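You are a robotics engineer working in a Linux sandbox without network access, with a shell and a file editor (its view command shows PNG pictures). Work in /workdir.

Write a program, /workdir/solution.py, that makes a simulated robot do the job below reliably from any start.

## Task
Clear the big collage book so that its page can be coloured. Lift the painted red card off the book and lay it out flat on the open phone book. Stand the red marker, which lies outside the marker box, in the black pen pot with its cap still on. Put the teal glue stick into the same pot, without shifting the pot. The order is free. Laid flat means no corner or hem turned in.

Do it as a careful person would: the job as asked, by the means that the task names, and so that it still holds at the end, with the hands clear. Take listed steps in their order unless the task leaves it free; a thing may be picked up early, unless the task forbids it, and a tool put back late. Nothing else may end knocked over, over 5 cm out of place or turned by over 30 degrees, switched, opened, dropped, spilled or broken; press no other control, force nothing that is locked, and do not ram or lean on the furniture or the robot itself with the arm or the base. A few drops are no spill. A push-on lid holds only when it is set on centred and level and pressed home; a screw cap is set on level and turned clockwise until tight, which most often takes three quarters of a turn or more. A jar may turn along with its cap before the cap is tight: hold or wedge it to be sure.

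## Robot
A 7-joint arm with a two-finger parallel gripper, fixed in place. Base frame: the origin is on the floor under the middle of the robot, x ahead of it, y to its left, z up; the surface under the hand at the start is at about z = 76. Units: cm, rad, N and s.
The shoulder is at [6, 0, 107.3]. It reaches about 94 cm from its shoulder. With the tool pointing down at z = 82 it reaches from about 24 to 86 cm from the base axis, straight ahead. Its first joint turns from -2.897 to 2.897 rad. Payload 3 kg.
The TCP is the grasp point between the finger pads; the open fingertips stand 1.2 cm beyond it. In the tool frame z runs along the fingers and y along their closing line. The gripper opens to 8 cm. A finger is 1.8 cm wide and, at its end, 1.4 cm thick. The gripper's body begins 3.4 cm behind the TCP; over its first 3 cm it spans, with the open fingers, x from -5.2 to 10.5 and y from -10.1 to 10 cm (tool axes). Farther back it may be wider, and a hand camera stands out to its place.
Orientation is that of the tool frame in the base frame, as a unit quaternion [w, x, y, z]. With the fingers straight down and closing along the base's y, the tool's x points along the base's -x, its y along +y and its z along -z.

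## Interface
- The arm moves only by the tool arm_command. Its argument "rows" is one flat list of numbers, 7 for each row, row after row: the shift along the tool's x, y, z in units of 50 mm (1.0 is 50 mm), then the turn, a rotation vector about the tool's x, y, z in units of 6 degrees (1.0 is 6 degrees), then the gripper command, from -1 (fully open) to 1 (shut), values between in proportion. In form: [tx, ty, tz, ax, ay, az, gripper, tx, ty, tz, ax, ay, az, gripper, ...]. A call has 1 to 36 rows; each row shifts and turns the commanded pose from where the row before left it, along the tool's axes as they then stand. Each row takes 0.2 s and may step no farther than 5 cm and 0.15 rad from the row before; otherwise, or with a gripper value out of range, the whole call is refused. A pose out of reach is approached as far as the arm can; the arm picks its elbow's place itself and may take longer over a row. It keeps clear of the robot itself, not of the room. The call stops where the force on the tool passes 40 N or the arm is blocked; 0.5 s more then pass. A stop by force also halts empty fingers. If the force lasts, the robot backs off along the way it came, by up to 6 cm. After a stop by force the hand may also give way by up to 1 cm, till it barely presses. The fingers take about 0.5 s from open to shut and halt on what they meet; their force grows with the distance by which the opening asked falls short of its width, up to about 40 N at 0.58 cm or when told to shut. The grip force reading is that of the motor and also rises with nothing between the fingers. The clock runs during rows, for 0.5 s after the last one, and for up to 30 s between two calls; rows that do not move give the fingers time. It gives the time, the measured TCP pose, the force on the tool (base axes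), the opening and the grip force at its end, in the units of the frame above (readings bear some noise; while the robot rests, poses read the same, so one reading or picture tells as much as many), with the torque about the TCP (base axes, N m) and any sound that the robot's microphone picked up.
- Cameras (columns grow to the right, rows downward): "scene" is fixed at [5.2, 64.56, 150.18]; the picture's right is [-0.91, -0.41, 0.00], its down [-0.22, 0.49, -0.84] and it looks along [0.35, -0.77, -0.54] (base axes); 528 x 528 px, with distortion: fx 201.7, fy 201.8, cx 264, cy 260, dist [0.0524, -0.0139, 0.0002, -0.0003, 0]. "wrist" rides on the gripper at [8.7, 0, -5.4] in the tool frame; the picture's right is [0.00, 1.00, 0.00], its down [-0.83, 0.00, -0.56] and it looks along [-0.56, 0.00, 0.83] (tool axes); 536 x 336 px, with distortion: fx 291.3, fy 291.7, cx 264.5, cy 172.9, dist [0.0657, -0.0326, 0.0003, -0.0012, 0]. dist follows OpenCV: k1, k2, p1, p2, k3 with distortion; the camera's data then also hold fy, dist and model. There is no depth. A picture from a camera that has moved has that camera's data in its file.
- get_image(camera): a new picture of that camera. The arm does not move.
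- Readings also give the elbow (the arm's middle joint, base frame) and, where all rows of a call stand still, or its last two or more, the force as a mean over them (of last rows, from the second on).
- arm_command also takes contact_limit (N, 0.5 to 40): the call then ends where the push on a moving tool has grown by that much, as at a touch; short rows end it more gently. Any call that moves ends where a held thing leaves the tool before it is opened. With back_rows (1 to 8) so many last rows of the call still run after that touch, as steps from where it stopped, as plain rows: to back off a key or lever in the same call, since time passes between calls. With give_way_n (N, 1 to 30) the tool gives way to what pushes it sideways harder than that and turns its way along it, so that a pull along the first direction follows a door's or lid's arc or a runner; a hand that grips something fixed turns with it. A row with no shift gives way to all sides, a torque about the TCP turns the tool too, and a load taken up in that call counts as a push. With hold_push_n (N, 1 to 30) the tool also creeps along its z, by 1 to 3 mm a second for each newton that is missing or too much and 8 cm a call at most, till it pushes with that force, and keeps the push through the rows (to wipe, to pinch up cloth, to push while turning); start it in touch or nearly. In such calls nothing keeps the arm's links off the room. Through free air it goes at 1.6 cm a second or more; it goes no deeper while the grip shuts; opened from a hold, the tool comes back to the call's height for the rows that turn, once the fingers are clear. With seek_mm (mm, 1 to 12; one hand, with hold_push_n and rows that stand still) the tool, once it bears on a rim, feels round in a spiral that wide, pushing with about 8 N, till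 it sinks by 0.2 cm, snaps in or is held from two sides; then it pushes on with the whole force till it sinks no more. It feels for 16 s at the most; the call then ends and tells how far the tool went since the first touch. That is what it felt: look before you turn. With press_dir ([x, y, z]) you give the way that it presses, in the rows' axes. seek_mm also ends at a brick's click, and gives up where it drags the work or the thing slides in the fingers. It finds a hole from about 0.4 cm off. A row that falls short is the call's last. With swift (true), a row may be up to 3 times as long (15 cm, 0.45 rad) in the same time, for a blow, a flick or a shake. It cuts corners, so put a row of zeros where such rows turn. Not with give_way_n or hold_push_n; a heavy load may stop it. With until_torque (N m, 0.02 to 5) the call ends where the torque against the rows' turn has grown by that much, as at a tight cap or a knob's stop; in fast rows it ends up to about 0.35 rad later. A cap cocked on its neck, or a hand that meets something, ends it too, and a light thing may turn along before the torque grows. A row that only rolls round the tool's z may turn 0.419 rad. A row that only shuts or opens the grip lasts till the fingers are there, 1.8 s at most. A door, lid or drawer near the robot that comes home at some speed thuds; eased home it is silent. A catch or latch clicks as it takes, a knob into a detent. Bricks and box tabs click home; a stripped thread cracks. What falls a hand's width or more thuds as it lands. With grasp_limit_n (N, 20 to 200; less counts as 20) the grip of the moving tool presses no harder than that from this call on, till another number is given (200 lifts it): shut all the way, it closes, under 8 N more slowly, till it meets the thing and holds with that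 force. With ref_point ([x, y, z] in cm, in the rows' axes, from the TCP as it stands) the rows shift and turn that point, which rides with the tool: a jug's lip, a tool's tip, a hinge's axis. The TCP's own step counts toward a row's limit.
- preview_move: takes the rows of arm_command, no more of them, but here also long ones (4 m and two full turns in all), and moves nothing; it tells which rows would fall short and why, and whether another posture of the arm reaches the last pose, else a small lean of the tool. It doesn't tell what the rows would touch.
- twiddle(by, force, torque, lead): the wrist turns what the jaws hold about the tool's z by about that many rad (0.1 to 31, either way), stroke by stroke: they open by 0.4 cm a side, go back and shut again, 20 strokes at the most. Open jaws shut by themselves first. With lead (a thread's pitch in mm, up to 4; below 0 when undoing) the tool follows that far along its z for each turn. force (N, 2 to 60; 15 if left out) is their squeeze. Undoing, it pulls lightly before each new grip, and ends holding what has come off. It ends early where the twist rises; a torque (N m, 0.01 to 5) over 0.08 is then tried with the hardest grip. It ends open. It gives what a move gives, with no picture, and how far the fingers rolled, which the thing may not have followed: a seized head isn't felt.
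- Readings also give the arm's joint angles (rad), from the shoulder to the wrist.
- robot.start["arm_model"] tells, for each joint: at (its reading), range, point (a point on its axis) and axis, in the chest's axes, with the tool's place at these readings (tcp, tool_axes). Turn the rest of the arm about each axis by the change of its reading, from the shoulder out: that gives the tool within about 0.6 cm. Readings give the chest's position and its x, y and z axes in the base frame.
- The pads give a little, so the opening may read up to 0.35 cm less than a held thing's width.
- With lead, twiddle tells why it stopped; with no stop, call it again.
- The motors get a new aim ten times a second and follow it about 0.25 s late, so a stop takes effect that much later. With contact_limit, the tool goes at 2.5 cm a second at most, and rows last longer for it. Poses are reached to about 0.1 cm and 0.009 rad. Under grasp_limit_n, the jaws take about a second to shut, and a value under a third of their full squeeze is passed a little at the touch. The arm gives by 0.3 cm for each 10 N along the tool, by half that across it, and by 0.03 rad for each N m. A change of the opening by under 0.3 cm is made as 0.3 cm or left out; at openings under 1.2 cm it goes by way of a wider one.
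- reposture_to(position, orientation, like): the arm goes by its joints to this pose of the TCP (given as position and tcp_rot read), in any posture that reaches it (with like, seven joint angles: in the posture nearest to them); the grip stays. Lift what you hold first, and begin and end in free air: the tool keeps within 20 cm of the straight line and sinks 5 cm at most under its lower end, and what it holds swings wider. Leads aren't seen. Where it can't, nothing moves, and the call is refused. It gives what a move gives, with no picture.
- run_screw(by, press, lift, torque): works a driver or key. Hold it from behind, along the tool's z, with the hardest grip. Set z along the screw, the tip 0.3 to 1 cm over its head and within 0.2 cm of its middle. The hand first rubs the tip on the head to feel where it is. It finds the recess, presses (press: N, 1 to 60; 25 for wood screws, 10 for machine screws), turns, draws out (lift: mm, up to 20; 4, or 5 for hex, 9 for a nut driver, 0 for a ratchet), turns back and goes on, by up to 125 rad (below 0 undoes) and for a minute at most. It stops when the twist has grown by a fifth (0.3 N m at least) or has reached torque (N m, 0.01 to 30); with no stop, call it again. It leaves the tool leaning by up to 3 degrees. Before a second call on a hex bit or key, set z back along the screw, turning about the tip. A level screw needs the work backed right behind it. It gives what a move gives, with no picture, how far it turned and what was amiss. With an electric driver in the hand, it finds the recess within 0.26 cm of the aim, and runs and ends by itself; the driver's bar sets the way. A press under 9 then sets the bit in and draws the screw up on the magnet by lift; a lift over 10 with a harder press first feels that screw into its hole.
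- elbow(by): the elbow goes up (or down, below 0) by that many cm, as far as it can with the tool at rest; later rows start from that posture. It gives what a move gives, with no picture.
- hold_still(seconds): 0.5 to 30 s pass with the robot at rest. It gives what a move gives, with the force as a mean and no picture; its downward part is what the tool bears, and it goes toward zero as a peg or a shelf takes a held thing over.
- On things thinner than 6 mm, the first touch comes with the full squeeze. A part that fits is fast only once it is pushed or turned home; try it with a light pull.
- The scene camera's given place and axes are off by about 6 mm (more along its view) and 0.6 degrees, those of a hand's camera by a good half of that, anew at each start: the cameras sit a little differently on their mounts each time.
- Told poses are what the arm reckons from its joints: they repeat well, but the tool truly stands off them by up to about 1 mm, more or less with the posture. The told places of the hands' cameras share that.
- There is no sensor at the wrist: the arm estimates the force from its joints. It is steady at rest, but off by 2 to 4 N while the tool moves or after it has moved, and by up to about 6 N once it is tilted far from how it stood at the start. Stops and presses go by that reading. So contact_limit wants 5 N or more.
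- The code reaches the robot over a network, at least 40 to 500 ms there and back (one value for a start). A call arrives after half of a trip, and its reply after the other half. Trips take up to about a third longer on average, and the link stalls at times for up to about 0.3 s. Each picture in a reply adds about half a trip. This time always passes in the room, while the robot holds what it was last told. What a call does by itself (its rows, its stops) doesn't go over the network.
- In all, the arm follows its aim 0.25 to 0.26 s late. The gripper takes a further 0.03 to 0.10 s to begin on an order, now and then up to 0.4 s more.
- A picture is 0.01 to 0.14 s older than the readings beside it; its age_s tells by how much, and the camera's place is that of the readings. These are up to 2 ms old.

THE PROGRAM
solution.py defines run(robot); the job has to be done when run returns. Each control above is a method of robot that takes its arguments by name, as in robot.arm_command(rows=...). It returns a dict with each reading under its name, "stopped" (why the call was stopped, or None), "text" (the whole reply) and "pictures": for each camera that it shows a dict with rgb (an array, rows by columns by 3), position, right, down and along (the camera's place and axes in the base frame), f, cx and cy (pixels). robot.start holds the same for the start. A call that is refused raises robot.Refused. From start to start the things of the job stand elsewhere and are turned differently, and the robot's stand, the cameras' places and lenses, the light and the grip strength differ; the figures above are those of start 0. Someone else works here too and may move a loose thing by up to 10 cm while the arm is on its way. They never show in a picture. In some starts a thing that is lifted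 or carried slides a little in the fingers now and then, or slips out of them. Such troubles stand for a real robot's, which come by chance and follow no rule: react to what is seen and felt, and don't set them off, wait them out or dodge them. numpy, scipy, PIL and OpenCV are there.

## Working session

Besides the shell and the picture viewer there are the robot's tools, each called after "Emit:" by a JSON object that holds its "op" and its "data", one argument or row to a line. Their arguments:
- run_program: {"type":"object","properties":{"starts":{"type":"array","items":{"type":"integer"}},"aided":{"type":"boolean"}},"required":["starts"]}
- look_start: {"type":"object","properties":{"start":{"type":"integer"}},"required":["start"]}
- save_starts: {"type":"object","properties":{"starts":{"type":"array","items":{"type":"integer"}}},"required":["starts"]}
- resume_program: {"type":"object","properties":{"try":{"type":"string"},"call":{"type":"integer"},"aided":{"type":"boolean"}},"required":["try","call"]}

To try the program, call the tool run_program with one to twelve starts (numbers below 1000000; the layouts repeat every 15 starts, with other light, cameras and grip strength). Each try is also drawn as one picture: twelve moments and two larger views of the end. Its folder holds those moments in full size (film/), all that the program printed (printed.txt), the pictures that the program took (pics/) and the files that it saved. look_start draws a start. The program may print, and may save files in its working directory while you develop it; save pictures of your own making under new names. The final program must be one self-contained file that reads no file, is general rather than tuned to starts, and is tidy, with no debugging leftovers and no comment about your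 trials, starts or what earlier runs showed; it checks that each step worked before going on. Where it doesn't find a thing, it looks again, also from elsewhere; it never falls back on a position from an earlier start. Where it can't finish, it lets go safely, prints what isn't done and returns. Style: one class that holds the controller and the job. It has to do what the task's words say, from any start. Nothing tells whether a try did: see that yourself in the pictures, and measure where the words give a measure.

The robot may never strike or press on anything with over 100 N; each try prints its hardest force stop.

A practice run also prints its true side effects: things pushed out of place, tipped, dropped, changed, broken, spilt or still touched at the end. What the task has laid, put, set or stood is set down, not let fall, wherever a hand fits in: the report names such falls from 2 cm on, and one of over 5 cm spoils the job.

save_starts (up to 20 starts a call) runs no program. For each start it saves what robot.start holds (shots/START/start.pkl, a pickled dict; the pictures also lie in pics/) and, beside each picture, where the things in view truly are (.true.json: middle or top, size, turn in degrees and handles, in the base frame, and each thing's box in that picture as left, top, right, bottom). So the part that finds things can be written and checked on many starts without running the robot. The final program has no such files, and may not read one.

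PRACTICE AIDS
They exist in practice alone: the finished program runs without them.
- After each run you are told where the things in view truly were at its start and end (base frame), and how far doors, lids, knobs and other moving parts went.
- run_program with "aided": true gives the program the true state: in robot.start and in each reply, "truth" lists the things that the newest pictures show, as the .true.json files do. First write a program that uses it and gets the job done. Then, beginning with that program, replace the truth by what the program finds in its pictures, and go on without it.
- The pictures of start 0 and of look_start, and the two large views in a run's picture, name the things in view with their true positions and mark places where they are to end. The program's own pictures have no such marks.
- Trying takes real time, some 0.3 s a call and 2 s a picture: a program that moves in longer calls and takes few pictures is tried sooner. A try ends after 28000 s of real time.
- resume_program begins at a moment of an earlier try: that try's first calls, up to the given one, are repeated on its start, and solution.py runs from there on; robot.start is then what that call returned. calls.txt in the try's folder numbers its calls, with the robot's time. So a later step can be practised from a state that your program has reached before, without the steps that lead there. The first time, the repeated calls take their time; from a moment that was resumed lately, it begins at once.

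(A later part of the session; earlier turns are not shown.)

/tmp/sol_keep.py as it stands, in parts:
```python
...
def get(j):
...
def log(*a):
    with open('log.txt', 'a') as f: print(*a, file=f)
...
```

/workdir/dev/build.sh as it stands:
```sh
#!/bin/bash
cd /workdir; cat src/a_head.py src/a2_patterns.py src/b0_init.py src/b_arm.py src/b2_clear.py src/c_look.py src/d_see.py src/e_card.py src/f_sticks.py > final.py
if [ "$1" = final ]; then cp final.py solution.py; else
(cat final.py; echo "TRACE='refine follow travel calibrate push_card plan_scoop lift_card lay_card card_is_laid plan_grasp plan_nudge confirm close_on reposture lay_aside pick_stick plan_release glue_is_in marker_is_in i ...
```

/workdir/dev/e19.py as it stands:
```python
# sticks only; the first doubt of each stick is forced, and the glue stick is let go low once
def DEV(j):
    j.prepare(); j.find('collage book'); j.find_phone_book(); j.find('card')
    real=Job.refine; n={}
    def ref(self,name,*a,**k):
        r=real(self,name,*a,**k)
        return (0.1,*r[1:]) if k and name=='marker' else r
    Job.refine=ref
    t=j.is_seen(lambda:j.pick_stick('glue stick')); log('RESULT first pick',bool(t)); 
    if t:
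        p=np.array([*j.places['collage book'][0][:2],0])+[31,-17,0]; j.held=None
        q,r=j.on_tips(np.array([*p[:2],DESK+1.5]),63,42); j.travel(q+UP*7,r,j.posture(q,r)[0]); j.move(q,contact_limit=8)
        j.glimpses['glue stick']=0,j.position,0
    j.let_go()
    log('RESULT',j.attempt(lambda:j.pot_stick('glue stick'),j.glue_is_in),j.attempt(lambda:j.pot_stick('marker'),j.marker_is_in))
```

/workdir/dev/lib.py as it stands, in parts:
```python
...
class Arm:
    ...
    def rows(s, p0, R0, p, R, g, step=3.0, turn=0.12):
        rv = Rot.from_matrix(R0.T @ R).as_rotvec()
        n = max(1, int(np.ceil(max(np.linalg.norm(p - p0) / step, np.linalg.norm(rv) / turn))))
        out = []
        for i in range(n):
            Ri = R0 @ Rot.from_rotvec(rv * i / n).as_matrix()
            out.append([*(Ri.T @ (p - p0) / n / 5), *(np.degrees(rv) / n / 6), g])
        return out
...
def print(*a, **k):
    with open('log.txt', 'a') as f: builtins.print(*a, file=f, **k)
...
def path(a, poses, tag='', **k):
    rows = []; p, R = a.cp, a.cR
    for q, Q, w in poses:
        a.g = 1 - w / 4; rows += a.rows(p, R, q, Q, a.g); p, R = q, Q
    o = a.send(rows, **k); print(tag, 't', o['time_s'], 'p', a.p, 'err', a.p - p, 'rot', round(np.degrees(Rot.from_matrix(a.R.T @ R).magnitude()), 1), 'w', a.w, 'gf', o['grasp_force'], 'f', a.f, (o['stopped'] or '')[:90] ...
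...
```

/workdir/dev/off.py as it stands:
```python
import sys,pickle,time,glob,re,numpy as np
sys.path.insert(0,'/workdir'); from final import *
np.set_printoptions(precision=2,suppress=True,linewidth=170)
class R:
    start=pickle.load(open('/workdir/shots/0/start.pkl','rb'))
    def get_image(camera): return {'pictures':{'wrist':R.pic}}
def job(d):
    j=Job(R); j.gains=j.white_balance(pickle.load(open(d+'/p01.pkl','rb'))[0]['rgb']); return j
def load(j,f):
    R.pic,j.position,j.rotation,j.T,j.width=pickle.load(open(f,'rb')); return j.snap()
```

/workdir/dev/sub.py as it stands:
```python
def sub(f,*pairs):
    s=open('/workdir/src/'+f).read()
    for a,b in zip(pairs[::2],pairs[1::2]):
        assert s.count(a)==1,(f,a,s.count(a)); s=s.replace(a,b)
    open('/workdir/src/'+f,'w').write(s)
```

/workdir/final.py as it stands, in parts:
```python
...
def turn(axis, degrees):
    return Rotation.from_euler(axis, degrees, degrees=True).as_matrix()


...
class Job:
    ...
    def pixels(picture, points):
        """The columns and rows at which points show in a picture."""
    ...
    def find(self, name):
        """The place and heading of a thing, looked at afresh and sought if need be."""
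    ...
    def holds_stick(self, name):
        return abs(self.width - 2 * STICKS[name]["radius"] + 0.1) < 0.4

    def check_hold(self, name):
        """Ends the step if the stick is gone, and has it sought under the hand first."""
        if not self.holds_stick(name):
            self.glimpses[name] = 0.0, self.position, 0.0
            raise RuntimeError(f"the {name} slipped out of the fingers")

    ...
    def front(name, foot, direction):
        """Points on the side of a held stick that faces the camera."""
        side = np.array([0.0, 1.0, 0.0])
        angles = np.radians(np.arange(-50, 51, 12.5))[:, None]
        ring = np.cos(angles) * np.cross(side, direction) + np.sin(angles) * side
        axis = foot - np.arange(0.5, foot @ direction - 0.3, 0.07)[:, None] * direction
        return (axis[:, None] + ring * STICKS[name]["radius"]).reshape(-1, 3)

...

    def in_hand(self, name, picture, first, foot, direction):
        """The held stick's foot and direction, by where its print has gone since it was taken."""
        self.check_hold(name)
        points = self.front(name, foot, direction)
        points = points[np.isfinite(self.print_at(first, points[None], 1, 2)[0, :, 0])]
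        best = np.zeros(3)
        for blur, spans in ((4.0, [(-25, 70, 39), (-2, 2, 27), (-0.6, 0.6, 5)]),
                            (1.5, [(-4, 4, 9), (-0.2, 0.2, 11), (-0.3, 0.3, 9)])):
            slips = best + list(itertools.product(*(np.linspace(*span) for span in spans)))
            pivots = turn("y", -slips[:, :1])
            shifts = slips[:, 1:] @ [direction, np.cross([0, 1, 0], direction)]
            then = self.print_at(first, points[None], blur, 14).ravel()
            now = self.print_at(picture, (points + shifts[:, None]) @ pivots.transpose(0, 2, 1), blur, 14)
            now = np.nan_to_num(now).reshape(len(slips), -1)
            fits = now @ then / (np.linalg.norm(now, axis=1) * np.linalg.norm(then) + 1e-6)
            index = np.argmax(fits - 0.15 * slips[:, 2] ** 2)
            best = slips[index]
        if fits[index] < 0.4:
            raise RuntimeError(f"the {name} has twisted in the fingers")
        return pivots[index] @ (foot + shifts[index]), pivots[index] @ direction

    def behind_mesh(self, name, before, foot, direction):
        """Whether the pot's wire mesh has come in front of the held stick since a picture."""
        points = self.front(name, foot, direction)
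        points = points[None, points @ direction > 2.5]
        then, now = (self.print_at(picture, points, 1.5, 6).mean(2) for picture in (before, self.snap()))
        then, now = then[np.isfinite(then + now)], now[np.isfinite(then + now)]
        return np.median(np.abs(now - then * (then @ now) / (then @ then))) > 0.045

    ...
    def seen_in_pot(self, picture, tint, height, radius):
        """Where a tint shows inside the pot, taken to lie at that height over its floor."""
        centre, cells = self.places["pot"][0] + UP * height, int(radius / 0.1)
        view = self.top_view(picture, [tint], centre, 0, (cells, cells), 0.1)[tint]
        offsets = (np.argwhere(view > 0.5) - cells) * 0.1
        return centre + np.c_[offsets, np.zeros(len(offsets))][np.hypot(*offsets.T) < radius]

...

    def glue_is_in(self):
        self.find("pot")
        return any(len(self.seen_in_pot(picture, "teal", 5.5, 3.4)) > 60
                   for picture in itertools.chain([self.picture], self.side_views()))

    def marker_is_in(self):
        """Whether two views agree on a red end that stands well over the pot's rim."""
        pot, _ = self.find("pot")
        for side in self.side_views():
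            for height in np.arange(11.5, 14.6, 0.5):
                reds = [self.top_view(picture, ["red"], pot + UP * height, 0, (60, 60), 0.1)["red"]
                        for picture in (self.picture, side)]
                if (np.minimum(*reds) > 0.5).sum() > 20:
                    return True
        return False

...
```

```bash
cd /workdir; cat > dev/ih_data.py <<'EOF'
exec(open('/workdir/dev/off.py').read())
import os
out=[]
for d in sorted(glob.glob('runs/02[4-9]*')+glob.glob('runs/03*')):
    f=d+'/log.txt'
    if not os.path.exists(f): continue
    T=open(f).read()
    if 'in_hand' not in T: continue
    e=re.search(r'calibrate.*\[(.*)\]',T); err=np.array(e[1].split(),float) if e else np.zeros(2)
    n0=None
    for l in T.splitlines():
        m=re.search(r'p(\d+) pick_stick .*->',l)
        if m: n0=int(m[1])
        m=re.search(r'c\d+ (?:p(\d+) )?in_hand \((glue stick|marker) pic pic \[(.*?)\] \[(.*?)\]\) ->',l)
        if m and n0 is not None:
            foot=np.array(m[3].split(),float); di=np.array(m[4].split(),float); di/=np.linalg.norm(di)
            if os.path.exists(f'{d}/p{int(m[1]):02d}.pkl'): out.append((d,err,m[2],n0,int(m[1]),foot,di))
pickle.dump(out,open('dev/ih.pkl','wb')); print(len(out))
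import collections; print(collections.Counter((o[0][5:],o[2][:4]) for o in out))
EOF
python3 dev/ih_data.py; nproc; sed -n 1,40p runs/026_start74/log.txt | cut -c1-190
```

```text
315
Counter({('026_start74', 'glue'): 48, ('026_start78', 'glue'): 44, ('026_start83', 'glue'): 44, ('037_start87', 'glue'): 20, ('025_start79', 'glue'): 9, ('025_start83', 'glue'): 9, ('025_start74', 'glue'): 6, ('030_start64', 'mark'): 6, ('028_start68', 'glue'): 4, ('028_start73', 'glue'): 4, ('037_start100', 'glue'): 4, ('024_start66', 'glue'): 2, ('024_start66', 'mark'): 2, ('024_start70', 'glue'): 2, ('024_start70', 'mark'): 2, ('024_start74', 'glue'): 2, ('024_start74', 'mark'): 2, ('024_start75', 'glue'): 2, ('024_start75', 'mark'): 2, ('024_start76', 'mark'): 2, ('024_start77', 'glue'): 2, ('024_start77', 'mark'): 2, ('024_start78', 'glue'): 2, ('024_start78', 'mark'): 2, ('024_start79', 'glue'): 2, ('024_start79', 'mark'): 2, ('024_start80', 'glue'): 2, ('024_start80', 'mark'): 2, ('024_start81', 'glue'): 2, ('024_start81', 'mark'): 2, ('024_start82', 'glue'): 2, ('024_start82', 'mark'): 2, ('024_start83', 'glue'): 2, ('024_start83', 'mark'): 2, ('028_start68', 'mark'): 2, ('028_start73', 'mark'): 2, ('030_start64', 'glue'): 2, ('030_start77', 'glue'): 2, ('030_start77', 'mark'): 2, ('032_start84', 'glue'): 2, ('032_start84', 'mark'): 2, ('032_start85', 'glue'): 2, ('032_start85', 'mark'): 2, ('032_start86', 'glue'): 2, ('032_start86', 'mark'): 2, ('032_start87', 'glue'): 2, ('032_start87', 'mark'): 2, ('032_start88', 'glue'): 2, ('032_start88', 'mark'): 2, ('032_start89', 'glue'): 2, ('032_start89', 'mark'): 2, ('032_start90', 'glue'): 2, ('032_start90', 'mark'): 2, ('032_start91', 'glue'): 2, ('032_start91', 'mark'): 2, ('032_start92', 'glue'): 2, ('032_start92', 'mark'): 2, ('032_start93',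 'glue'): 2, ('032_start93', 'mark'): 2, ('032_start94', 'glue'): 2, ('032_start94', 'mark'): 2, ('032_start95', 'glue'): 2, ('032_start95', 'mark'): 2, ('036_start100', 'glue'): 2, ('036_start102', 'glue'): 2, ('036_start105', 'glue'): 2, ('037_start102', 'glue'): 2, ('037_start105', 'glue'): 2, ('037_start105', 'mark'): 2, ('024_start76', 'glue'): 1})
2
3s p0 survey (68, 25) {'card': 0.84, 'collage book': 0.9, 'phone book': 0.89, 'glue stick': 0.81}
9s p1 survey (42, 30) {'card': 0.84, 'collage book': 0.9, 'phone book': 0.89, 'glue stick': 0.81, 'pot': 0.62}
14s c7 p2 spot pot (0.82 [39.97 27.65 76.4 ] 0.00)
18s c9 p3 spot pot (0.80 [39.47 27.8  76.4 ] 0.00)
18s c9 p3 calibrate () -> None [ 0.04 -0.37]
24s c13 p4 spot collage book (0.90 [51.28 43.74 78.15] 0.50)
29s c17 p5 spot phone book (0.92 [65.01 20.77 77.  ] 269.00)
32s c19 p6 spot glue stick (0.85 [83.65 29.18 77.15] 64.50)
32s c19 p6 plan_grasp (glue stick) -> ((-2.30 1 42) 3.30 [ 0.33  1.13 -0.06  1.17  1.17  0.61  1.42]) 
41s c24 p7 refine (glue stick pic [83.65 29.18 77.15] 64.50) -> (0.86 [83.37 28.79 77.15] 63.00) 
   stop 27 arm_command [82.31, 26.58, 77.8] [-0.9, 1.1, -0.4] stopped in row 11: the force on the tool changed by as much as was ask
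48s c27 p7 follow  -> False ([82.31 26.58 77.8 ] 3.26)
      TRUE teal glue stick [83.4, 28.9, 77.3] 156.0 91  in tool [1.43 0.02 2.16]
56s c33 p8 pick_stick (glue stick) -> (pic [4.59 0.   5.  ] [ 0.74 -0.    0.67]) ([ 82.34  26.71 105.98] 1.84)
      TRUE teal glue stick [75.5, 28.9, 93.3] 172.0 94  in tool [ 1.36 -0.01  2.28]
58s c35 p9 in_hand (glue stick pic pic [4.59 0.   5.  ] [ 0.74 -0.    0.67]) -> ([ 4.61 -0.    5.05] [ 0.75 -0.    0.66]) 
71s c37 p10 in_hand (glue stick pic pic [4.59 0.   5.  ] [ 0.74 -0.    0.67]) -> ([ 4.33 -0.    5.32] [ 0.7  -0.    0.71]) 
      TRUE teal glue stick [75.5, 29.0, 93.1] -176.0 97  in tool [1.21 0.   2.39]
77s c39 p11 in_hand (glue stick pic pic [4.59 0.   5.  ] [ 0.74 -0.    0.67]) -> ([ 4.33 -0.    5.3 ] [ 0.73 -0.    0.69]) 
82s c41 p12 in_hand (glue stick pic pic [4.59 0.   5.  ] [ 0.74 -0.    0.67]) -> ([ 4.07 -0.    5.57] [ 0.66 -0.    0.75]) 
LEAN 42 0.15 200 -2.3 z77.94 w1.84 up -1/0.1 still 3/0.4 moved 2/0.4 moved 6/0.8
   stop 45 arm_command [82.34, 26.65, 78.49] [-1.7, 0.8, 0.0] stopped in row 21: the force on the tool changed by as much as was ask
93s c45 p12 follow  -> False ([82.34 26.65 78.49] 1.84)
      TRUE teal glue stick [83.4, 28.9, 77.3] 153.0 90  in tool 
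104s c51 p13 spot glue stick (0.85 [83.54 29.23 77.15] 64.50)
104s c51 p13 plan_grasp (glue stick) -> ((-2.30 1 42) 3.30 [ 0.33  1.13 -0.06  1.18  1.17  0.61  1.41]) 
113s c56 p14 refine (glue stick pic [83.54 29.23 77.15] 64.50) -> (0.86 [83.21 28.87 77.15] 63.00) 
   stop 59 arm_command [82.24, 26.72, 77.8] [-0.6, 0.1, -0.1] stopped in row 14: the force on the tool changed by as much as was ask
120s c59 p14 follow  -> False ([82.24 26.72 77.8 ] 3.27)
   stop 65 arm_command [82.21, 26.73, 103.79] [-0.8, -2.6, 0.3] stopped in row 7: the held thing left the tool; the commanded pose is 
   SOUND 65 None
129s c65 p15 follow  -> False ([ 82.21  26.73 103.79] 0.55)
129s c65 p15 pick_stick (glue stick) -> (pic [ 4.58 -0.    4.94] [ 0.74 -0.    0.67]) ([ 82.21  26.73 103.79] 0.55)
      TRUE teal glue stick [77.1, 20.2, 77.9] -179.0 90  in tool [-12.63   5.49   7.38]
131s c67 in_hand (glue stick pic pic [ 4.58 -0.    4.94] [ 0.74 -0.    0.67]) RAISED RuntimeError('the glue stick slipped out of the fingers')
LEAN 42 0.15 20 -2.3 z77.90 w0.55 the glue stick slipped out of the fingers
141s c73 p17 spot glue stick (0.69 [77.61 20.23 77.15] 281.00)
143s c75 p18 spot glue stick (0.79 [77.03 20.26 78.15] 271.00)
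143s c75 p18 plan_grasp (glue stick) -> ((-2.30 1 34) 4.20 [ 0.51  1.25 -0.15  0.83 -0.41  1.35 -1.  ]) 
152s c80 p19 refine (glue stick pic [77.03 20.26 78.15] 271.00) -> (0.81 [77.05 20.43 78.15] 270.50) 
```

```bash
cd /workdir; cat > dev/ih.py <<'EOF'
exec(open('/workdir/dev/off.py').read())
cv2.setNumThreads(1)
D=pickle.load(open('dev/ih.pkl','rb'))
def print_at(self,picture,points,blur,depth,bx):
    detail=cv2.GaussianBlur(picture["logs"],(0,0),bx,sigmaY=blur)-cv2.GaussianBlur(picture["logs"],(0,0),bx,sigmaY=depth)
    place,rotation=picture["hand"]; c,r=self.pixels(picture,place+points@rotation.T)
    return cv2.remap(detail,c,r,cv2.INTER_LINEAR,borderValue=(np.nan,)*3)
def stage(self,picture,first,points,direction,best,blur,bx,spans,pen,depth=14):
    slips=best+list(itertools.product(*(np.linspace(*s) for s in spans)))
    pivots=turn("y",-slips[:,:1]); shifts=slips[:,1:]@[direction,np.cross([0,1,0],direction)]
    then=print_at(self,first,points[None],blur,depth,bx).ravel()
    now=np.nan_to_num(print_at(self,picture,(points+shifts[:,None])@pivots.transpose(0,2,1),blur,depth,bx)).reshape(len(slips),-1)
    fits=now@then/(np.linalg.norm(now,axis=1)*np.linalg.norm(then)+1e-6)
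    sc=fits-0.15*slips[:,2]**2-pen*np.abs(slips[:,0]); k=np.argmax(sc)
    return sc[k],fits[k],slips[k]
C=[(-25,70,39),(-2,2,27),(-0.6,0.6,5)]; F=[(-4,4,9),(-0.2,0.2,11),(-0.3,0.3,9)]
def variants(j,name,p,first,foot,di):
    pts=j.front(name,foot,di); pts=pts[np.isfinite(j.print_at(first,pts[None],1,2)[0,:,0])]
    z=np.zeros(3); S=lambda *a,**k: stage(j,p,first,pts,di,*a,**k)
    c0=S(z,4,4,C,0); v0=S(c0[2],1.5,1.5,F,0)
    z0=S(z,1.5,1.5,F,0); v1=max(v0,z0,key=lambda r:r[0])
    c2=S(z,4,1,C,0); v2=S(c2[2],1.5,1,F,0)
    c3=S(z,4,1,C,0.001); v3=S(c3[2],1.5,1,F,0.001)
    v4=S(c2[2],1.5,1,F,0,depth=5)
    return [v0,v1,v2,v3,v4]
def work(o):
    d,err,name,n0,n,foot,di=o; j=job(d); j.camera_error=err
    key='teal glue stick' if name[0]=='g' else 'red marker'
    first=load(j,f'{d}/p{n0:02d}.pkl'); t0=j.T.get(key); c0=None if not t0 else j.rotation.T@(t0['centre']-j.position); w0=j.width
    p=load(j,f'{d}/p{n:02d}.pkl'); t=j.T.get(key)
    if not j.holds_stick(name): return None
    truth=None
    if t and t0:
        c=j.rotation.T@(t['centre']-j.position); truth=(c0,c,t0['tilt'],t['tilt'],j.rotation.copy())
    return o,variants(j,name,p,first,foot,di),truth
if __name__=='__main__':
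    from multiprocessing import Pool
    with Pool(2) as P: res=[r for r in P.map(work,D,8) if r]
    pickle.dump(res,open('dev/ih_res.pkl','wb'))
EOF
time OMP_NUM_THREADS=1 OPENBLAS_NUM_THREADS=1 python3 dev/ih.py
cat > dev/ih_show.py <<'EOF'
exec(open('/workdir/dev/off.py').read())
res=pickle.load(open('dev/ih_res.pkl','rb')); rows={'truth':[],'glue':[],'mark':[]}
for o,V,truth in res:
    d,err,name,n0,n,foot,di=o
    if truth:
        c0,c,t0,t,Rm=truth
        ps=np.arange(-30,80,0.5); dz=(turn('y',-ps[:,None])@di)@Rm[2]
        sg=1 if name[0]=='g' else None
        e=np.abs(np.degrees(np.arccos(np.clip(dz,-1,1)))-t) if sg else np.abs(np.degrees(np.arccos(np.clip(np.abs(dz),0,1)))-min(t,180-t))
        if sg and abs(t-90)>20 and t<90: e=np.abs(np.degrees(np.arccos(np.clip(dz,-1,1)))-(180-t))
        dc=np.linalg.norm((turn('y',-ps[:,None])@c0-c)[:,[0,2]],axis=1)
        tp=ps[np.argmin(e+3*dc)]
        er=[v[2][0]-tp for v in V]; rows['truth'].append(er)
        if np.abs(er).max()>5: print(d[5:],name[:4],n,'true %.0f'%tp,'est',' '.join('%4.0f(%.2f)'%(v[2][0],v[1]) for v in V))
    else:
        er=[v[2][0] for v in V]; rows[name[:4]].append(er)
        if np.abs(er).max()>7: print(d[5:],name[:4],n,'true ?','est',' '.join('%4.0f(%.2f)'%(v[2][0],v[1]) for v in V))
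for k,r in rows.items(): r=np.array(r); print(k,len(r),'mean',r.mean(0),'rms',np.sqrt((r**2).mean(0)),'max',np.abs(r).max(0))
EOF
python3 dev/ih_show.py
```

```text
024_start66 mark 28 true ? est   -2(0.71)   -2(0.71)   28(0.54)   -2(0.67)   28(0.31)
024_start70 glue 19 true ? est   11(0.66)   11(0.66)   11(0.65)   11(0.65)   11(0.51)
024_start75 mark 28 true ? est   -2(0.61)   -2(0.61)    9(0.50)   -0(0.58)    6(0.29)
024_start77 mark 28 true ? est    0(0.84)    0(0.84)   18(0.55)    0(0.81)   16(0.32)
024_start79 glue 18 true ? est    8(0.85)    8(0.85)   10(0.84)    8(0.84)    8(0.88)
024_start79 glue 19 true ? est   10(0.72)   10(0.72)   12(0.71)   12(0.71)   12(0.74)
024_start80 glue 19 true ? est    8(0.89)    8(0.89)    8(0.88)    6(0.88)    6(0.90)
025_start79 glue 23 true 5 est   16(0.84)   16(0.84)   11(0.85)   10(0.85)   11(0.80)
026_start74 glue 9 true 4 est   -1(0.96)    4(0.97)   -1(0.95)   -1(0.95)   -2(0.91)
026_start74 glue 11 true 6 est    2(0.97)    2(0.97)    2(0.96)    2(0.96)    1(0.94)
026_start78 glue 40 true 7 est    2(0.93)    4(0.94)    4(0.93)    4(0.93)    4(0.93)
026_start78 glue 73 true -1 est    6(0.98)    2(0.99)    2(0.99)    2(0.99)    2(0.98)
026_start78 glue 74 true -1 est    7(0.98)    1(0.99)    0(0.99)    0(0.99)    0(0.98)
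026_start83 glue 27 true 0 est  -10(0.97)   -2(0.98)  -10(0.96)   -8(0.96)   -8(0.92)
026_start83 glue 28 true 0 est   -6(0.97)   -3(0.97)    8(0.96)   -6(0.96)    8(0.90)
026_start83 glue 29 true 0 est   -8(0.97)    3(0.98)   -8(0.96)    4(0.98)   -8(0.91)
026_start83 glue 75 true 2 est    8(0.92)    8(0.92)    8(0.91)    7(0.91)    6(0.86)
026_start83 glue 76 true 6 est   14(0.85)   14(0.85)   14(0.84)   11(0.84)   14(0.81)
026_start83 glue 84 true 4 est   11(0.73)   11(0.73)   11(0.69)    3(0.68)   11(0.50)
028_start68 glue 70 true -30 est    0(0.90)   -1(0.90)   -0(0.89)   -0(0.89)    0(0.89)
028_start68 glue 72 true -30 est   -2(0.89)   -3(0.89)   -2(0.88)   -2(0.88)   -2(0.88)
028_start73 glue 75 true 16 est    0(0.90)   -1(0.90)    0(0.89)    0(0.89)    0(0.92)
032_start86 mark 28 true ? est    0(0.64)    0(0.64)   42(0.37)   15(0.46)   36(0.18)
032_start89 glue 19 true ? est    4(0.69)    3(0.69)    8(0.65)    4(0.66)    8(0.60)
036_start100 glue 19 true 0 est    6(0.80)    3(0.82)    6(0.79)    6(0.79)    6(0.67)
037_start87 glue 17 true 2 est   18(0.73)    1(0.79)   18(0.71)    1(0.77)   20(0.52)
037_start87 glue 18 true 2 est   17(0.73)    3(0.80)   18(0.71)    4(0.78)   19(0.51)
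037_start87 glue 20 true 1 est    1(0.78)    0(0.78)   18(0.71)    0(0.75)   18(0.51)
037_start87 glue 21 true 1 est   17(0.73)    0(0.79)    1(0.76)    0(0.76)   -2(0.77)
037_start87 glue 22 true 1 est   18(0.73)    2(0.79)    1(0.76)    1(0.76)   -1(0.77)
037_start87 glue 23 true 1 est    4(0.77)    4(0.77)   18(0.71)    2(0.73)   18(0.48)
037_start87 glue 24 true 1 est    4(0.77)    4(0.77)   18(0.72)    3(0.73)   18(0.49)
037_start87 glue 25 true 2 est   18(0.71)    0(0.77)   -0(0.74)    0(0.74)   -2(0.70)
037_start87 glue 34 true 0 est   21(0.70)    4(0.73)    8(0.71)    8(0.71)    8(0.66)
037_start87 glue 35 true 0 est   13(0.72)   13(0.72)    8(0.71)    8(0.71)    8(0.66)
037_start87 glue 36 true 0 est   18(0.69)    4(0.70)    8(0.68)    8(0.68)    8(0.65)
037_start87 glue 37 true 0 est   18(0.70)    4(0.70)    8(0.68)    8(0.68)    8(0.64)
037_start87 glue 38 true 0 est    7(0.64)    7(0.64)    7(0.60)    7(0.60)    9(0.55)
037_start87 glue 39 true 0 est    7(0.64)    7(0.64)    7(0.59)    7(0.59)    9(0.55)
037_start87 glue 40 true 0 est   18(0.70)    3(0.73)   14(0.70)    8(0.72)   14(0.63)
037_start87 glue 41 true 0 est   18(0.71)    4(0.72)   11(0.71)   11(0.71)   11(0.66)
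037_start87 glue 42 true 0 est   12(0.68)   12(0.68)   12(0.65)   12(0.65)   10(0.57)
truth 220 mean [1.63 0.86 1.22 0.42 0.91] rms [5.51 3.78 4.87 3.88 4.92] max [30.5 29.  29.5 29.5 30.5]
glue 47 mean [3.48 3.   3.44 2.87 3.01] rms [4.53 4.33 4.85 4.33 4.67] max [11.  11.  11.5 11.5 11.5]
mark 48 mean [-0.01  0.05  2.    0.29  1.79] rms [0.86 0.8  7.85 2.31 7.01] max [ 2.5  2.  42.  15.  36. ]
real	6m55.026s
user	10m50.603s
sys	2m25.122s
```

```bash
cd /workdir; cat > dev/ih2.py <<'EOF'
src=open('/workdir/dev/ih.py').read().split("if __name__")[0]; exec(src)
def variants(j,name,p,first,foot,di):
    pts=j.front(name,foot,di); pts=pts[np.isfinite(j.print_at(first,pts[None],1,2)[0,:,0])]
    return stage(j,p,first,pts,di,np.zeros(3),1.5,1.5,F,0)
res=pickle.load(open('dev/ih_res.pkl','rb'))
from multiprocessing import Pool
with Pool(2) as P: Z=P.map(work,[r[0] for r in res],8)
pickle.dump([z[1] for z in Z],open('dev/ih_z.pkl','wb'))
for (o,V,t),z in zip(res,Z):
    z=z[1]; v=V[0]
    if v[1]-z[1]>0.015: print(o[0][5:],o[2][:4],o[4],'slip',v[2],'%.2f'%v[1],'zero',z[2],'%.2f'%z[1],'gain %.2f'%(v[1]-z[1]),'' if not t else (t[1]-t[0]))
EOF
time OMP_NUM_THREADS=1 OPENBLAS_NUM_THREADS=1 python3 dev/ih2.py
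```

```text
024_start70 glue 19 slip [11.    0.23 -0.08] 0.66 zero [ 4.    0.16 -0.3 ] 0.64 gain 0.02 
024_start78 glue 26 slip [4.5  0.35 0.08] 0.78 zero [3.  0.2 0.3] 0.55 gain 0.23 
024_start79 glue 18 slip [8.   0.15 0.15] 0.85 zero [4.   0.16 0.  ] 0.83 gain 0.02 
025_start74 glue 15 slip [11.5   0.15 -0.15] 0.95 zero [ 4.    0.12 -0.3 ] 0.89 gain 0.05 [-0.43 -0.03  0.41]
025_start74 glue 21 slip [18.    0.23 -0.  ] 0.75 zero [ 4.   0.2 -0.3] 0.62 gain 0.13 [-0.44  0.07  0.84]
025_start79 glue 10 slip [ 9.5   0.08 -0.  ] 0.88 zero [ 4.    0.04 -0.15] 0.86 gain 0.03 [-0.28  0.1   0.2 ]
025_start79 glue 11 slip [18.    0.15  0.  ] 0.84 zero [ 4.    0.08 -0.3 ] 0.51 gain 0.33 [-0.59  0.09  0.45]
025_start79 glue 17 slip [11.5   0.04  0.08] 0.83 zero [ 4.    0.04 -0.22] 0.79 gain 0.04 [-0.21  0.02  0.25]
025_start79 glue 23 slip [16.    0.04  0.15] 0.84 zero [ 4.    0.12 -0.08] 0.83 gain 0.02 [-0.09  0.01  0.26]
025_start83 glue 11 slip [29.5   0.38 -0.07] 0.79 zero [ 4.  -0.2 -0.3] 0.12 gain 0.67 [-1.14  0.11  0.84]
026_start74 glue 63 slip [11.    0.15  0.  ] 0.94 zero [ 4.    0.16 -0.3 ] 0.91 gain 0.03 [-0.32  0.    0.42]
026_start74 glue 64 slip [11.    0.15  0.  ] 0.95 zero [ 4.    0.16 -0.3 ] 0.92 gain 0.03 [-0.31 -0.05  0.34]
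026_start83 glue 23 slip [15.    0.31  0.  ] 0.89 zero [ 4.    0.08 -0.3 ] 0.75 gain 0.15 [-0.57 -0.18  0.5 ]
026_start83 glue 47 slip [ 7.    0.15 -0.15] 0.88 zero [ 4.    0.2  -0.08] 0.86 gain 0.02 [-0.12 -0.1   0.37]
026_start83 glue 48 slip [11.5   0.15 -0.22] 0.80 zero [ 4.    0.16 -0.15] 0.76 gain 0.04 [-0.27  0.05  0.62]
026_start83 glue 49 slip [18.5   0.38 -0.22] 0.80 zero [ 4.   0.2 -0.3] 0.65 gain 0.15 [-0.37 -0.    0.87]
026_start83 glue 62 slip [5.   0.31 0.08] 0.63 zero [ 4.    0.2  -0.15] 0.58 gain 0.05 [-0.04  0.19  0.37]
026_start83 glue 70 slip [ 9.5   0.27 -0.  ] 0.75 zero [ 4.   0.2 -0.3] 0.67 gain 0.08 [-0.08 -0.01  0.56]
026_start83 glue 76 slip [13.5   0.11  0.  ] 0.85 zero [4.   0.16 0.08] 0.83 gain 0.02 [-0.06  0.01  0.15]
026_start83 glue 77 slip [12.5   0.19  0.  ] 0.77 zero [4.  0.2 0. ] 0.75 gain 0.02 [-0.15  0.03  0.27]
028_start68 mark 81 slip [-0.5   0.08  0.15] 0.81 zero [-1.    0.08  0.15] 0.80 gain 0.02 [-0.11  0.06  0.06]
037_start100 glue 17 slip [13.    0.27 -0.08] 0.82 zero [ 4.    0.16 -0.3 ] 0.73 gain 0.09 [-0.46  0.    0.45]
037_start100 glue 18 slip [14.    0.27 -0.08] 0.81 zero [ 4.    0.16 -0.3 ] 0.72 gain 0.09 [-0.46  0.    0.45]
037_start100 glue 19 slip [18.    0.42 -0.08] 0.80 zero [ 4.    0.12 -0.3 ] 0.55 gain 0.25 [-0.46  0.02  0.71]
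real	0m36.036s
user	1m0.769s
sys	0m8.576s
```

```bash
cd /workdir; cat > /tmp/ed.py <<'EOF'
exec(open('/workdir/dev/sub.py').read())
s=open('/workdir/src/f_sticks.py').read()
a=s.index('    def in_hand(self'); b=s.index('    def behind_mesh(')
s=s[:a]+'''    def fit_slip(self, picture, first, points, direction, start, blur, spans):
        """The slip (pivot, slide, sink) near a start that fits best: (fit, slip, rotation, shift)."""
        slips = start + list(itertools.product(*(np.linspace(*span) for span in spans)))
        pivots = turn("y", -slips[:, :1])
        shifts = slips[:, 1:] @ [direction, np.cross([0, 1, 0], direction)]
        then = self.print_at(first, points[None], blur, 14).ravel()
        now = self.print_at(picture, (points + shifts[:, None]) @ pivots.transpose(0, 2, 1), blur, 14)
        now = np.nan_to_num(now).reshape(len(slips), -1)
        fits = now @ then / (np.linalg.norm(now, axis=1) * np.linalg.norm(then) + 1e-6)
        best = np.argmax(fits - 0.15 * slips[:, 2] ** 2)
        return fits[best], slips[best], pivots[best], shifts[best]

    def in_hand(self, name, picture, first, foot, direction):
        """The held stick's foot and direction, by where its print has gone since it was taken."""
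        self.check_hold(name)
        points = self.front(name, foot, direction)
        points = points[np.isfinite(self.print_at(first, points[None], 1, 2)[0, :, 0])]
        views, unmoved = (picture, first, points, direction), np.zeros(3)
        rough = self.fit_slip(*views, unmoved, 4.0, [(-25, 70, 39), (-2, 2, 27), (-0.6, 0.6, 5)])[1]
        slipped, steady = (self.fit_slip(*views, start, 1.5, [(-4, 4, 9), (-0.2, 0.2, 11), (-0.3, 0.3, 9)])
                           for start in (rough, unmoved))
        # A pivot and a slide can cancel out in the picture, so a slip has to fit clearly better.
        fit, _, pivot, shift = slipped if slipped[0] > steady[0] + 0.03 else steady
        if fit < 0.4:
            raise RuntimeError(f"the {name} has twisted in the fingers")
        return pivot @ (foot + shift), pivot @ direction

'''+s[b:]
open('/workdir/src/f_sticks.py','w').write(s)
sub('f_sticks.py','''    def glue_is_in(self):
        self.find("pot")
''','''    def glue_is_in(self):
        if "glue stick" in self.places:
            return False
        self.find("pot")
''','''well over the pot's rim."""
        pot, _''','''higher than the glue stick could."""
        if "marker" in self.places:
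            return False
        pot, _''','np.arange(11.5, 14.6, 0.5)','np.arange(12.5, 14.6, 0.5)','> 0.5).sum() > 20:','> 0.5).sum() > 28:')
EOF
python3 /tmp/ed.py; dev/build.sh final; sed -n '/def glue_is_in/,/the job/p' final.py; awk 'length>110' final.py
cat > dev/ih3.py <<'EOF'
exec(open('/workdir/dev/off.py').read())
for d,err,name,n0,n,foot,di in pickle.load(open('dev/ih.pkl','rb')):
    if d[5:] in ('037_start87','037_start100') or (d[5:]=='025_start83' and n==11):
        j=job(d); j.camera_error=err; first=load(j,f'{d}/p{n0:02d}.pkl'); p=load(j,f'{d}/p{n:02d}.pkl')
        f,w=j.in_hand(name,p,first,foot,di); print(d[5:],n,f-foot,'pivot %.0f'%np.degrees(np.arcsin(np.cross(w,di)[1])))
EOF
python3 dev/ih3.py
```

```text
    def glue_is_in(self):
        if "glue stick" in self.places:
            return False
        self.find("pot")
        return any(len(self.seen_in_pot(picture, "teal", 5.5, 3.4)) > 60
                   for picture in itertools.chain([self.picture], self.side_views()))

    def marker_is_in(self):
        """Whether two views agree on a red end that stands higher than the glue stick could."""
        if "marker" in self.places:
            return False
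        pot, _ = self.find("pot")
        for side in self.side_views():
            for height in np.arange(12.5, 14.6, 0.5):
                reds = [self.top_view(picture, ["red"], pot + UP * height, 0, (60, 60), 0.1)["red"]
                        for picture in (self.picture, side)]
                if (np.minimum(*reds) > 0.5).sum() > 28:
                    return True
        return False

    # ---------------------------------------------------------------- the job
025_start83 11 [-2.99  0.    2.  ] pivot 29
037_start100 16 [-0.35  0.    0.31] pivot 4
037_start100 17 [-1.13  0.    1.16] pivot 13
037_start100 18 [-1.24  0.    1.22] pivot 14
037_start100 19 [-1.6   0.    1.57] pivot 18
037_start87 16 [-0.03  0.   -0.03] pivot 0
037_start87 17 [-0.03  0.    0.13] pivot 1
037_start87 18 [-0.16  0.    0.24] pivot 3
037_start87 19 [-0.18  0.    0.16] pivot 2
037_start87 20 [-0.03  0.   -0.03] pivot 0
037_start87 21 [0. 0. 0.] pivot 0
037_start87 22 [-0.13  0.    0.1 ] pivot 2
037_start87 23 [-0.37  0.    0.31] pivot 4
037_start87 24 [-0.37  0.    0.31] pivot 4
037_start87 25 [-0.05  0.    0.06] pivot 0
037_start87 33 [0.04 0.   0.01] pivot 0
037_start87 34 [-0.36  0.    0.52] pivot 4
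037_start87 35 [-0.36  0.    0.52] pivot 4
037_start87 36 [-0.36  0.    0.43] pivot 4
037_start87 37 [-0.43  0.    0.48] pivot 4
037_start87 38 [-0.39  0.    0.5 ] pivot 4
037_start87 39 [-0.46  0.    0.55] pivot 4
037_start87 40 [-0.26  0.    0.43] pivot 3
037_start87 41 [-0.36  0.    0.52] pivot 4
037_start87 42 [-0.36  0.    0.52] pivot 4
```

```bash
cd /workdir; cat > dev/gi.py <<'EOF'
exec(open('/workdir/dev/off.py').read())
import os
neg=[];pos=[]
for d in sorted(glob.glob('runs/02[2-4]*')+glob.glob('runs/03[27]*')):
    f=d+'/log.txt'
    if not os.path.exists(f): continue
    j=job(d); potted=False; pp=None
    for l in open(f):
        m=re.search(r'calibrate .*\[(.*)\]',l)
        if m: j.camera_error=np.array(m.group(1).split(),float)
        m=re.search(r'p(\d+) spot pot \(([\d.]+) \[(.*)\]',l)
        if m: pp=int(m[1]); j.places['pot']=np.array(m[3].split(),float),0
        m=re.search(r'p(\d+) glue_is_in \(\) -> (\w+)',l)
        if m:
            c=[len(j.seen_in_pot(load(j,f'{d}/p{k:02d}.pkl'),'teal',5.5,3.4)) for k in range(pp,int(m[1])+1)]
            (pos if m[2]=='True' else neg).append(max(c))
print('neg',sorted(neg)); print('pos',sorted(pos))
EOF
python3 dev/gi.py; dev/build.sh e19.py
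```

```text
neg [0, 0, 0, 0, 0, 0, 0, 0, 0, 0]
pos [102, 115, 133, 161, 171, 173, 189, 199, 202, 203, 208, 211, 213, 215, 219, 219, 221, 223, 224, 224, 225, 227, 228, 230, 232, 233, 235, 235, 236, 236, 237, 238, 238, 241, 246, 247, 249, 249, 250, 251, 252, 254, 255, 255, 258, 265, 269, 270, 271, 273, 301]
```

Emit:
{"op": "run_program", "data": {
  "starts": [87,100],
  "aided": true
}}

```text
start 87: the program ran to its end; ended at 265 s after 125 calls; force stops 0; side effects: none; picture: runs/038_start87/film.png
truly, at the start (base frame, cm): painted red card middle [70.0, 33.2, 78.2], its own corners [[62.8, 43.1, 78.1], [63.0, 23.1, 78.1], [77.2, 23.3, 78.1], [77.0, 43.3, 78.1]], 100% lying open; open phone book top [70.1, 9.6, 77.0], turned -90.0 degrees; red marker middle [46.9, 50.0, 76.9], turned -87.0 degrees; pot top [45.8, 15.8, 76.4], turned 27.0 degrees; teal glue stick middle [88.6, 18.8, 77.3], turned 153.0 degrees; pen pot middle [45.8, 15.8, 80.9], turned 27.0 degrees; cap of the green marker middle [57.6, 45.9, 79.0], turned -179.0 degrees; cap of the red marker middle [52.0, 50.0, 77.1], turned -87.0 degrees; cap of the blue marker middle [59.4, 46.0, 79.0], turned 0.0 degrees; green marker middle [57.5, 51.0, 78.9], turned -179.0 degrees; cap of the orange marker middle [61.2, 46.0, 79.0], turned 1.0 degrees; blue marker middle [59.3, 51.1, 79.0], turned 0.0 degrees; cap of the purple marker middle [63.2, 46.0, 79.0], turned -179.0 degrees; orange marker middle [61.1, 51.1, 78.9], turned 1.0 degrees
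truly, at the end (base frame, cm): painted red card middle [70.0, 33.2, 78.2], its own corners [[62.8, 43.1, 78.1], [63.0, 23.1, 78.1], [77.2, 23.3, 78.1], [77.0, 43.3, 78.1]], 100% lying open; open phone book top [70.0, 9.6, 77.0], turned -90.0 degrees; red marker middle [44.9, 15.1, 82.4], turned 106.0 degrees; pot top [45.8, 15.8, 76.4], turned 27.0 degrees; teal glue stick middle [45.4, 16.7, 80.9], turned 79.0 degrees; pen pot middle [45.8, 15.8, 80.9], turned 27.0 degrees; cap of the red marker middle [42.5, 16.1, 86.8], turned 106.0 degrees; knob of the teal glue stick middle [45.2, 18.2, 84.3], turned to 181.4 degrees (shut 0.0, open 720.0); cap of the teal glue stick middle [45.5, 15.4, 77.9], turned 79.0 degrees; cap of the green marker middle [57.6, 45.9, 79.0], turned -179.0 degrees; cap of the blue marker middle [59.4, 46.0, 79.0], turned 0.0 degrees; cap of the orange marker middle [61.2, 46.0, 79.0], turned 1.0 degrees; tuck flap of the marker box middle [66.0, 41.2, 78.8], turned to 94.0 degrees (shut 0.0, open 90.0); lid of the marker box middle [66.0, 42.9, 78.4], turned to 74.0 degrees (shut 0.0, open 180.0); quilt page of the glue book middle [70.7, 33.7, 78.1], turned to -0.0 degrees (shut 0.0, open 180.0); second page of the glue book middle [70.7, 33.7, 78.0], turned to -0.0 degrees (shut 0.0, open 180.0)
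truly, parts that move: tuck flap of the marker box turns from 0 (shut) to 90 (open) degrees: 94 at the start, 94 to 94 on the way, 94 at the end; quilt page of the glue book turns from 0 (shut) to 180 (open) degrees: -0 at the start, -0 to -0 on the way, -0 at the end; second page of the glue book turns from 0 (shut) to 180 (open) degrees: -0 at the start, -0 to -0 on the way, -0 at the end; third page of the glue book turns from 0 (shut) to 180 (open) degrees: -0 at the start, -0 to -0 on the way, -0 at the end; lid of the marker box turns from 0 (shut) to 180 (open) degrees: 74 at the start, 74 to 74 on the way, 74 at the end; front half of the glue book turns from 180 (shut) to 0 (open) degrees: -0 at the start, -0 to -0 on the way, -0 at the end; knob of the teal glue stick turns from 0 (shut) to 720 (open) degrees: 180 at the start, 180 to 181.6 on the way, 181.4 at the end; knob of the plum glue stick turns from 0 (shut) to 720 (open) degrees: 180 at the start, 180 to 180 on the way, 180 at the end

start 100: the program ran to its end; ended at 239 s after 133 calls; force stops 0; side effects: none; picture: runs/038_start100/film.png
truly, at the start (base frame, cm): painted red card middle [65.0, 38.2, 78.2], its own corners [[57.9, 48.1, 78.1], [58.0, 28.1, 78.1], [72.2, 28.3, 78.1], [72.0, 48.2, 78.1]], 100% lying open; open phone book top [65.1, 14.6, 77.0], turned -90.0 degrees; red marker middle [42.0, 55.0, 76.9], turned -87.0 degrees; pot top [35.3, 18.2, 76.4], turned 5.0 degrees; teal glue stick middle [83.6, 23.8, 77.3], turned 153.0 degrees; pen pot middle [35.3, 18.2, 80.9], turned 5.0 degrees
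truly, at the end (base frame, cm): painted red card middle [65.0, 38.2, 78.2], its own corners [[57.9, 48.1, 78.1], [58.0, 28.1, 78.1], [72.2, 28.3, 78.1], [72.0, 48.2, 78.1]], 100% lying open; open phone book top [65.1, 14.6, 77.0], turned -90.0 degrees; red marker middle [33.8, 17.8, 82.6], turned -162.0 degrees; pot top [35.3, 18.2, 76.4], turned 5.0 degrees; teal glue stick middle [35.6, 17.5, 80.9], turned 108.0 degrees; pen pot middle [35.3, 18.2, 80.9], turned 5.0 degrees; cap of the red marker middle [32.8, 15.9, 87.3], turned -162.0 degrees; knob of the teal glue stick middle [35.6, 17.5, 84.6], turned to 181.2 degrees (shut 0.0, open 720.0); cap of the teal glue stick middle [35.6, 17.5, 77.6], turned 108.0 degrees; cap of the green marker middle [52.6, 50.9, 79.0], turned -179.0 degrees; cap of the blue marker middle [54.4, 51.0, 79.0], turned 0.0 degrees; cap of the orange marker middle [56.2, 51.0, 79.0], turned 1.0 degrees; cap of the purple marker middle [58.2, 51.0, 79.0], turned -179.0 degrees; tuck flap of the marker box middle [61.0, 46.2, 78.8], turned to 94.0 degrees (shut 0.0, open 90.0); green marker middle [52.5, 56.0, 78.9], turned -179.0 degrees; lid of the marker box middle [61.0, 47.9, 78.4], turned to 74.0 degrees (shut 0.0, open 180.0)
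truly, parts that move: quilt page of the glue book turns from 0 (shut) to 180 (open) degrees: -0 at the start, -0 to -0 on the way, -0 at the end; second page of the glue book turns from 0 (shut) to 180 (open) degrees: -0 at the start, -0 to -0 on the way, -0 at the end; third page of the glue book turns from 0 (shut) to 180 (open) degrees: -0 at the start, -0 to -0 on the way, -0 at the end; tuck flap of the marker box turns from 0 (shut) to 90 (open) degrees: 94 at the start, 94 to 94 on the way, 94 at the end; lid of the marker box turns from 0 (shut) to 180 (open) degrees: 74 at the start, 74 to 74 on the way, 74 at the end; knob of the teal glue stick turns from 0 (shut) to 720 (open) degrees: 180 at the start, 180 to 181.2 on the way, 181.2 at the end; knob of the plum glue stick turns from 0 (shut) to 720 (open) degrees: 180 at the start, 180 to 180 on the way, 180 at the end
```

```bash
cd /workdir; grep -E "RESULT|_is_in|enter_pot" runs/038_*/log.txt | cut -c1-170; dev/build.sh final; cp final.py dev/final_039.py; cp -r src dev/src_039; wc -l solution.py; awk 'length>110' solution.py; grep -nE "open\(|pickle|truth|log\(" solution.py
```

```text
runs/038_start100/log.txt:RESULT first pick True
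runs/038_start100/log.txt:133s c71 p18 enter_pot (glue stick (pic [ 4.51 -0.    4.93] [ 0.74 -0.    0.67]) None ()) -> True 
runs/038_start100/log.txt:150s c82 p20 glue_is_in () -> True 
runs/038_start100/log.txt:170s c95 p23 marker_is_in () -> False 
runs/038_start100/log.txt:219s c122 p30 enter_pot (marker (pic [10.38  0.    2.66] [0.98 0.   0.19]) M ()) -> True 
runs/038_start100/log.txt:238s c133 p32 marker_is_in () -> True 
runs/038_start100/log.txt:RESULT None None
runs/038_start87/log.txt:RESULT first pick True
runs/038_start87/log.txt:151s c69 p18 enter_pot (glue stick (pic [4.52 0.   4.95] [0.74 0.   0.67]) None ()) -> True 
runs/038_start87/log.txt:170s c78 p19 glue_is_in () -> True 
runs/038_start87/log.txt:189s c89 p22 marker_is_in () -> False 
runs/038_start87/log.txt:242s c114 p29 enter_pot (marker (pic [10.45 -0.    2.67] [ 0.98 -0.    0.19]) M ()) -> True 
runs/038_start87/log.txt:264s c125 p31 marker_is_in () -> True 
runs/038_start87/log.txt:RESULT None None
1106 solution.py
362:        logs = np.log(cv2.GaussianBlur(picture["rgb"] * self.gains, (0, 0), 0.6) + 6)
422:                total = total + np.log(np.float32(0.05 + 0.95 * share)) * (weight / weights)
```

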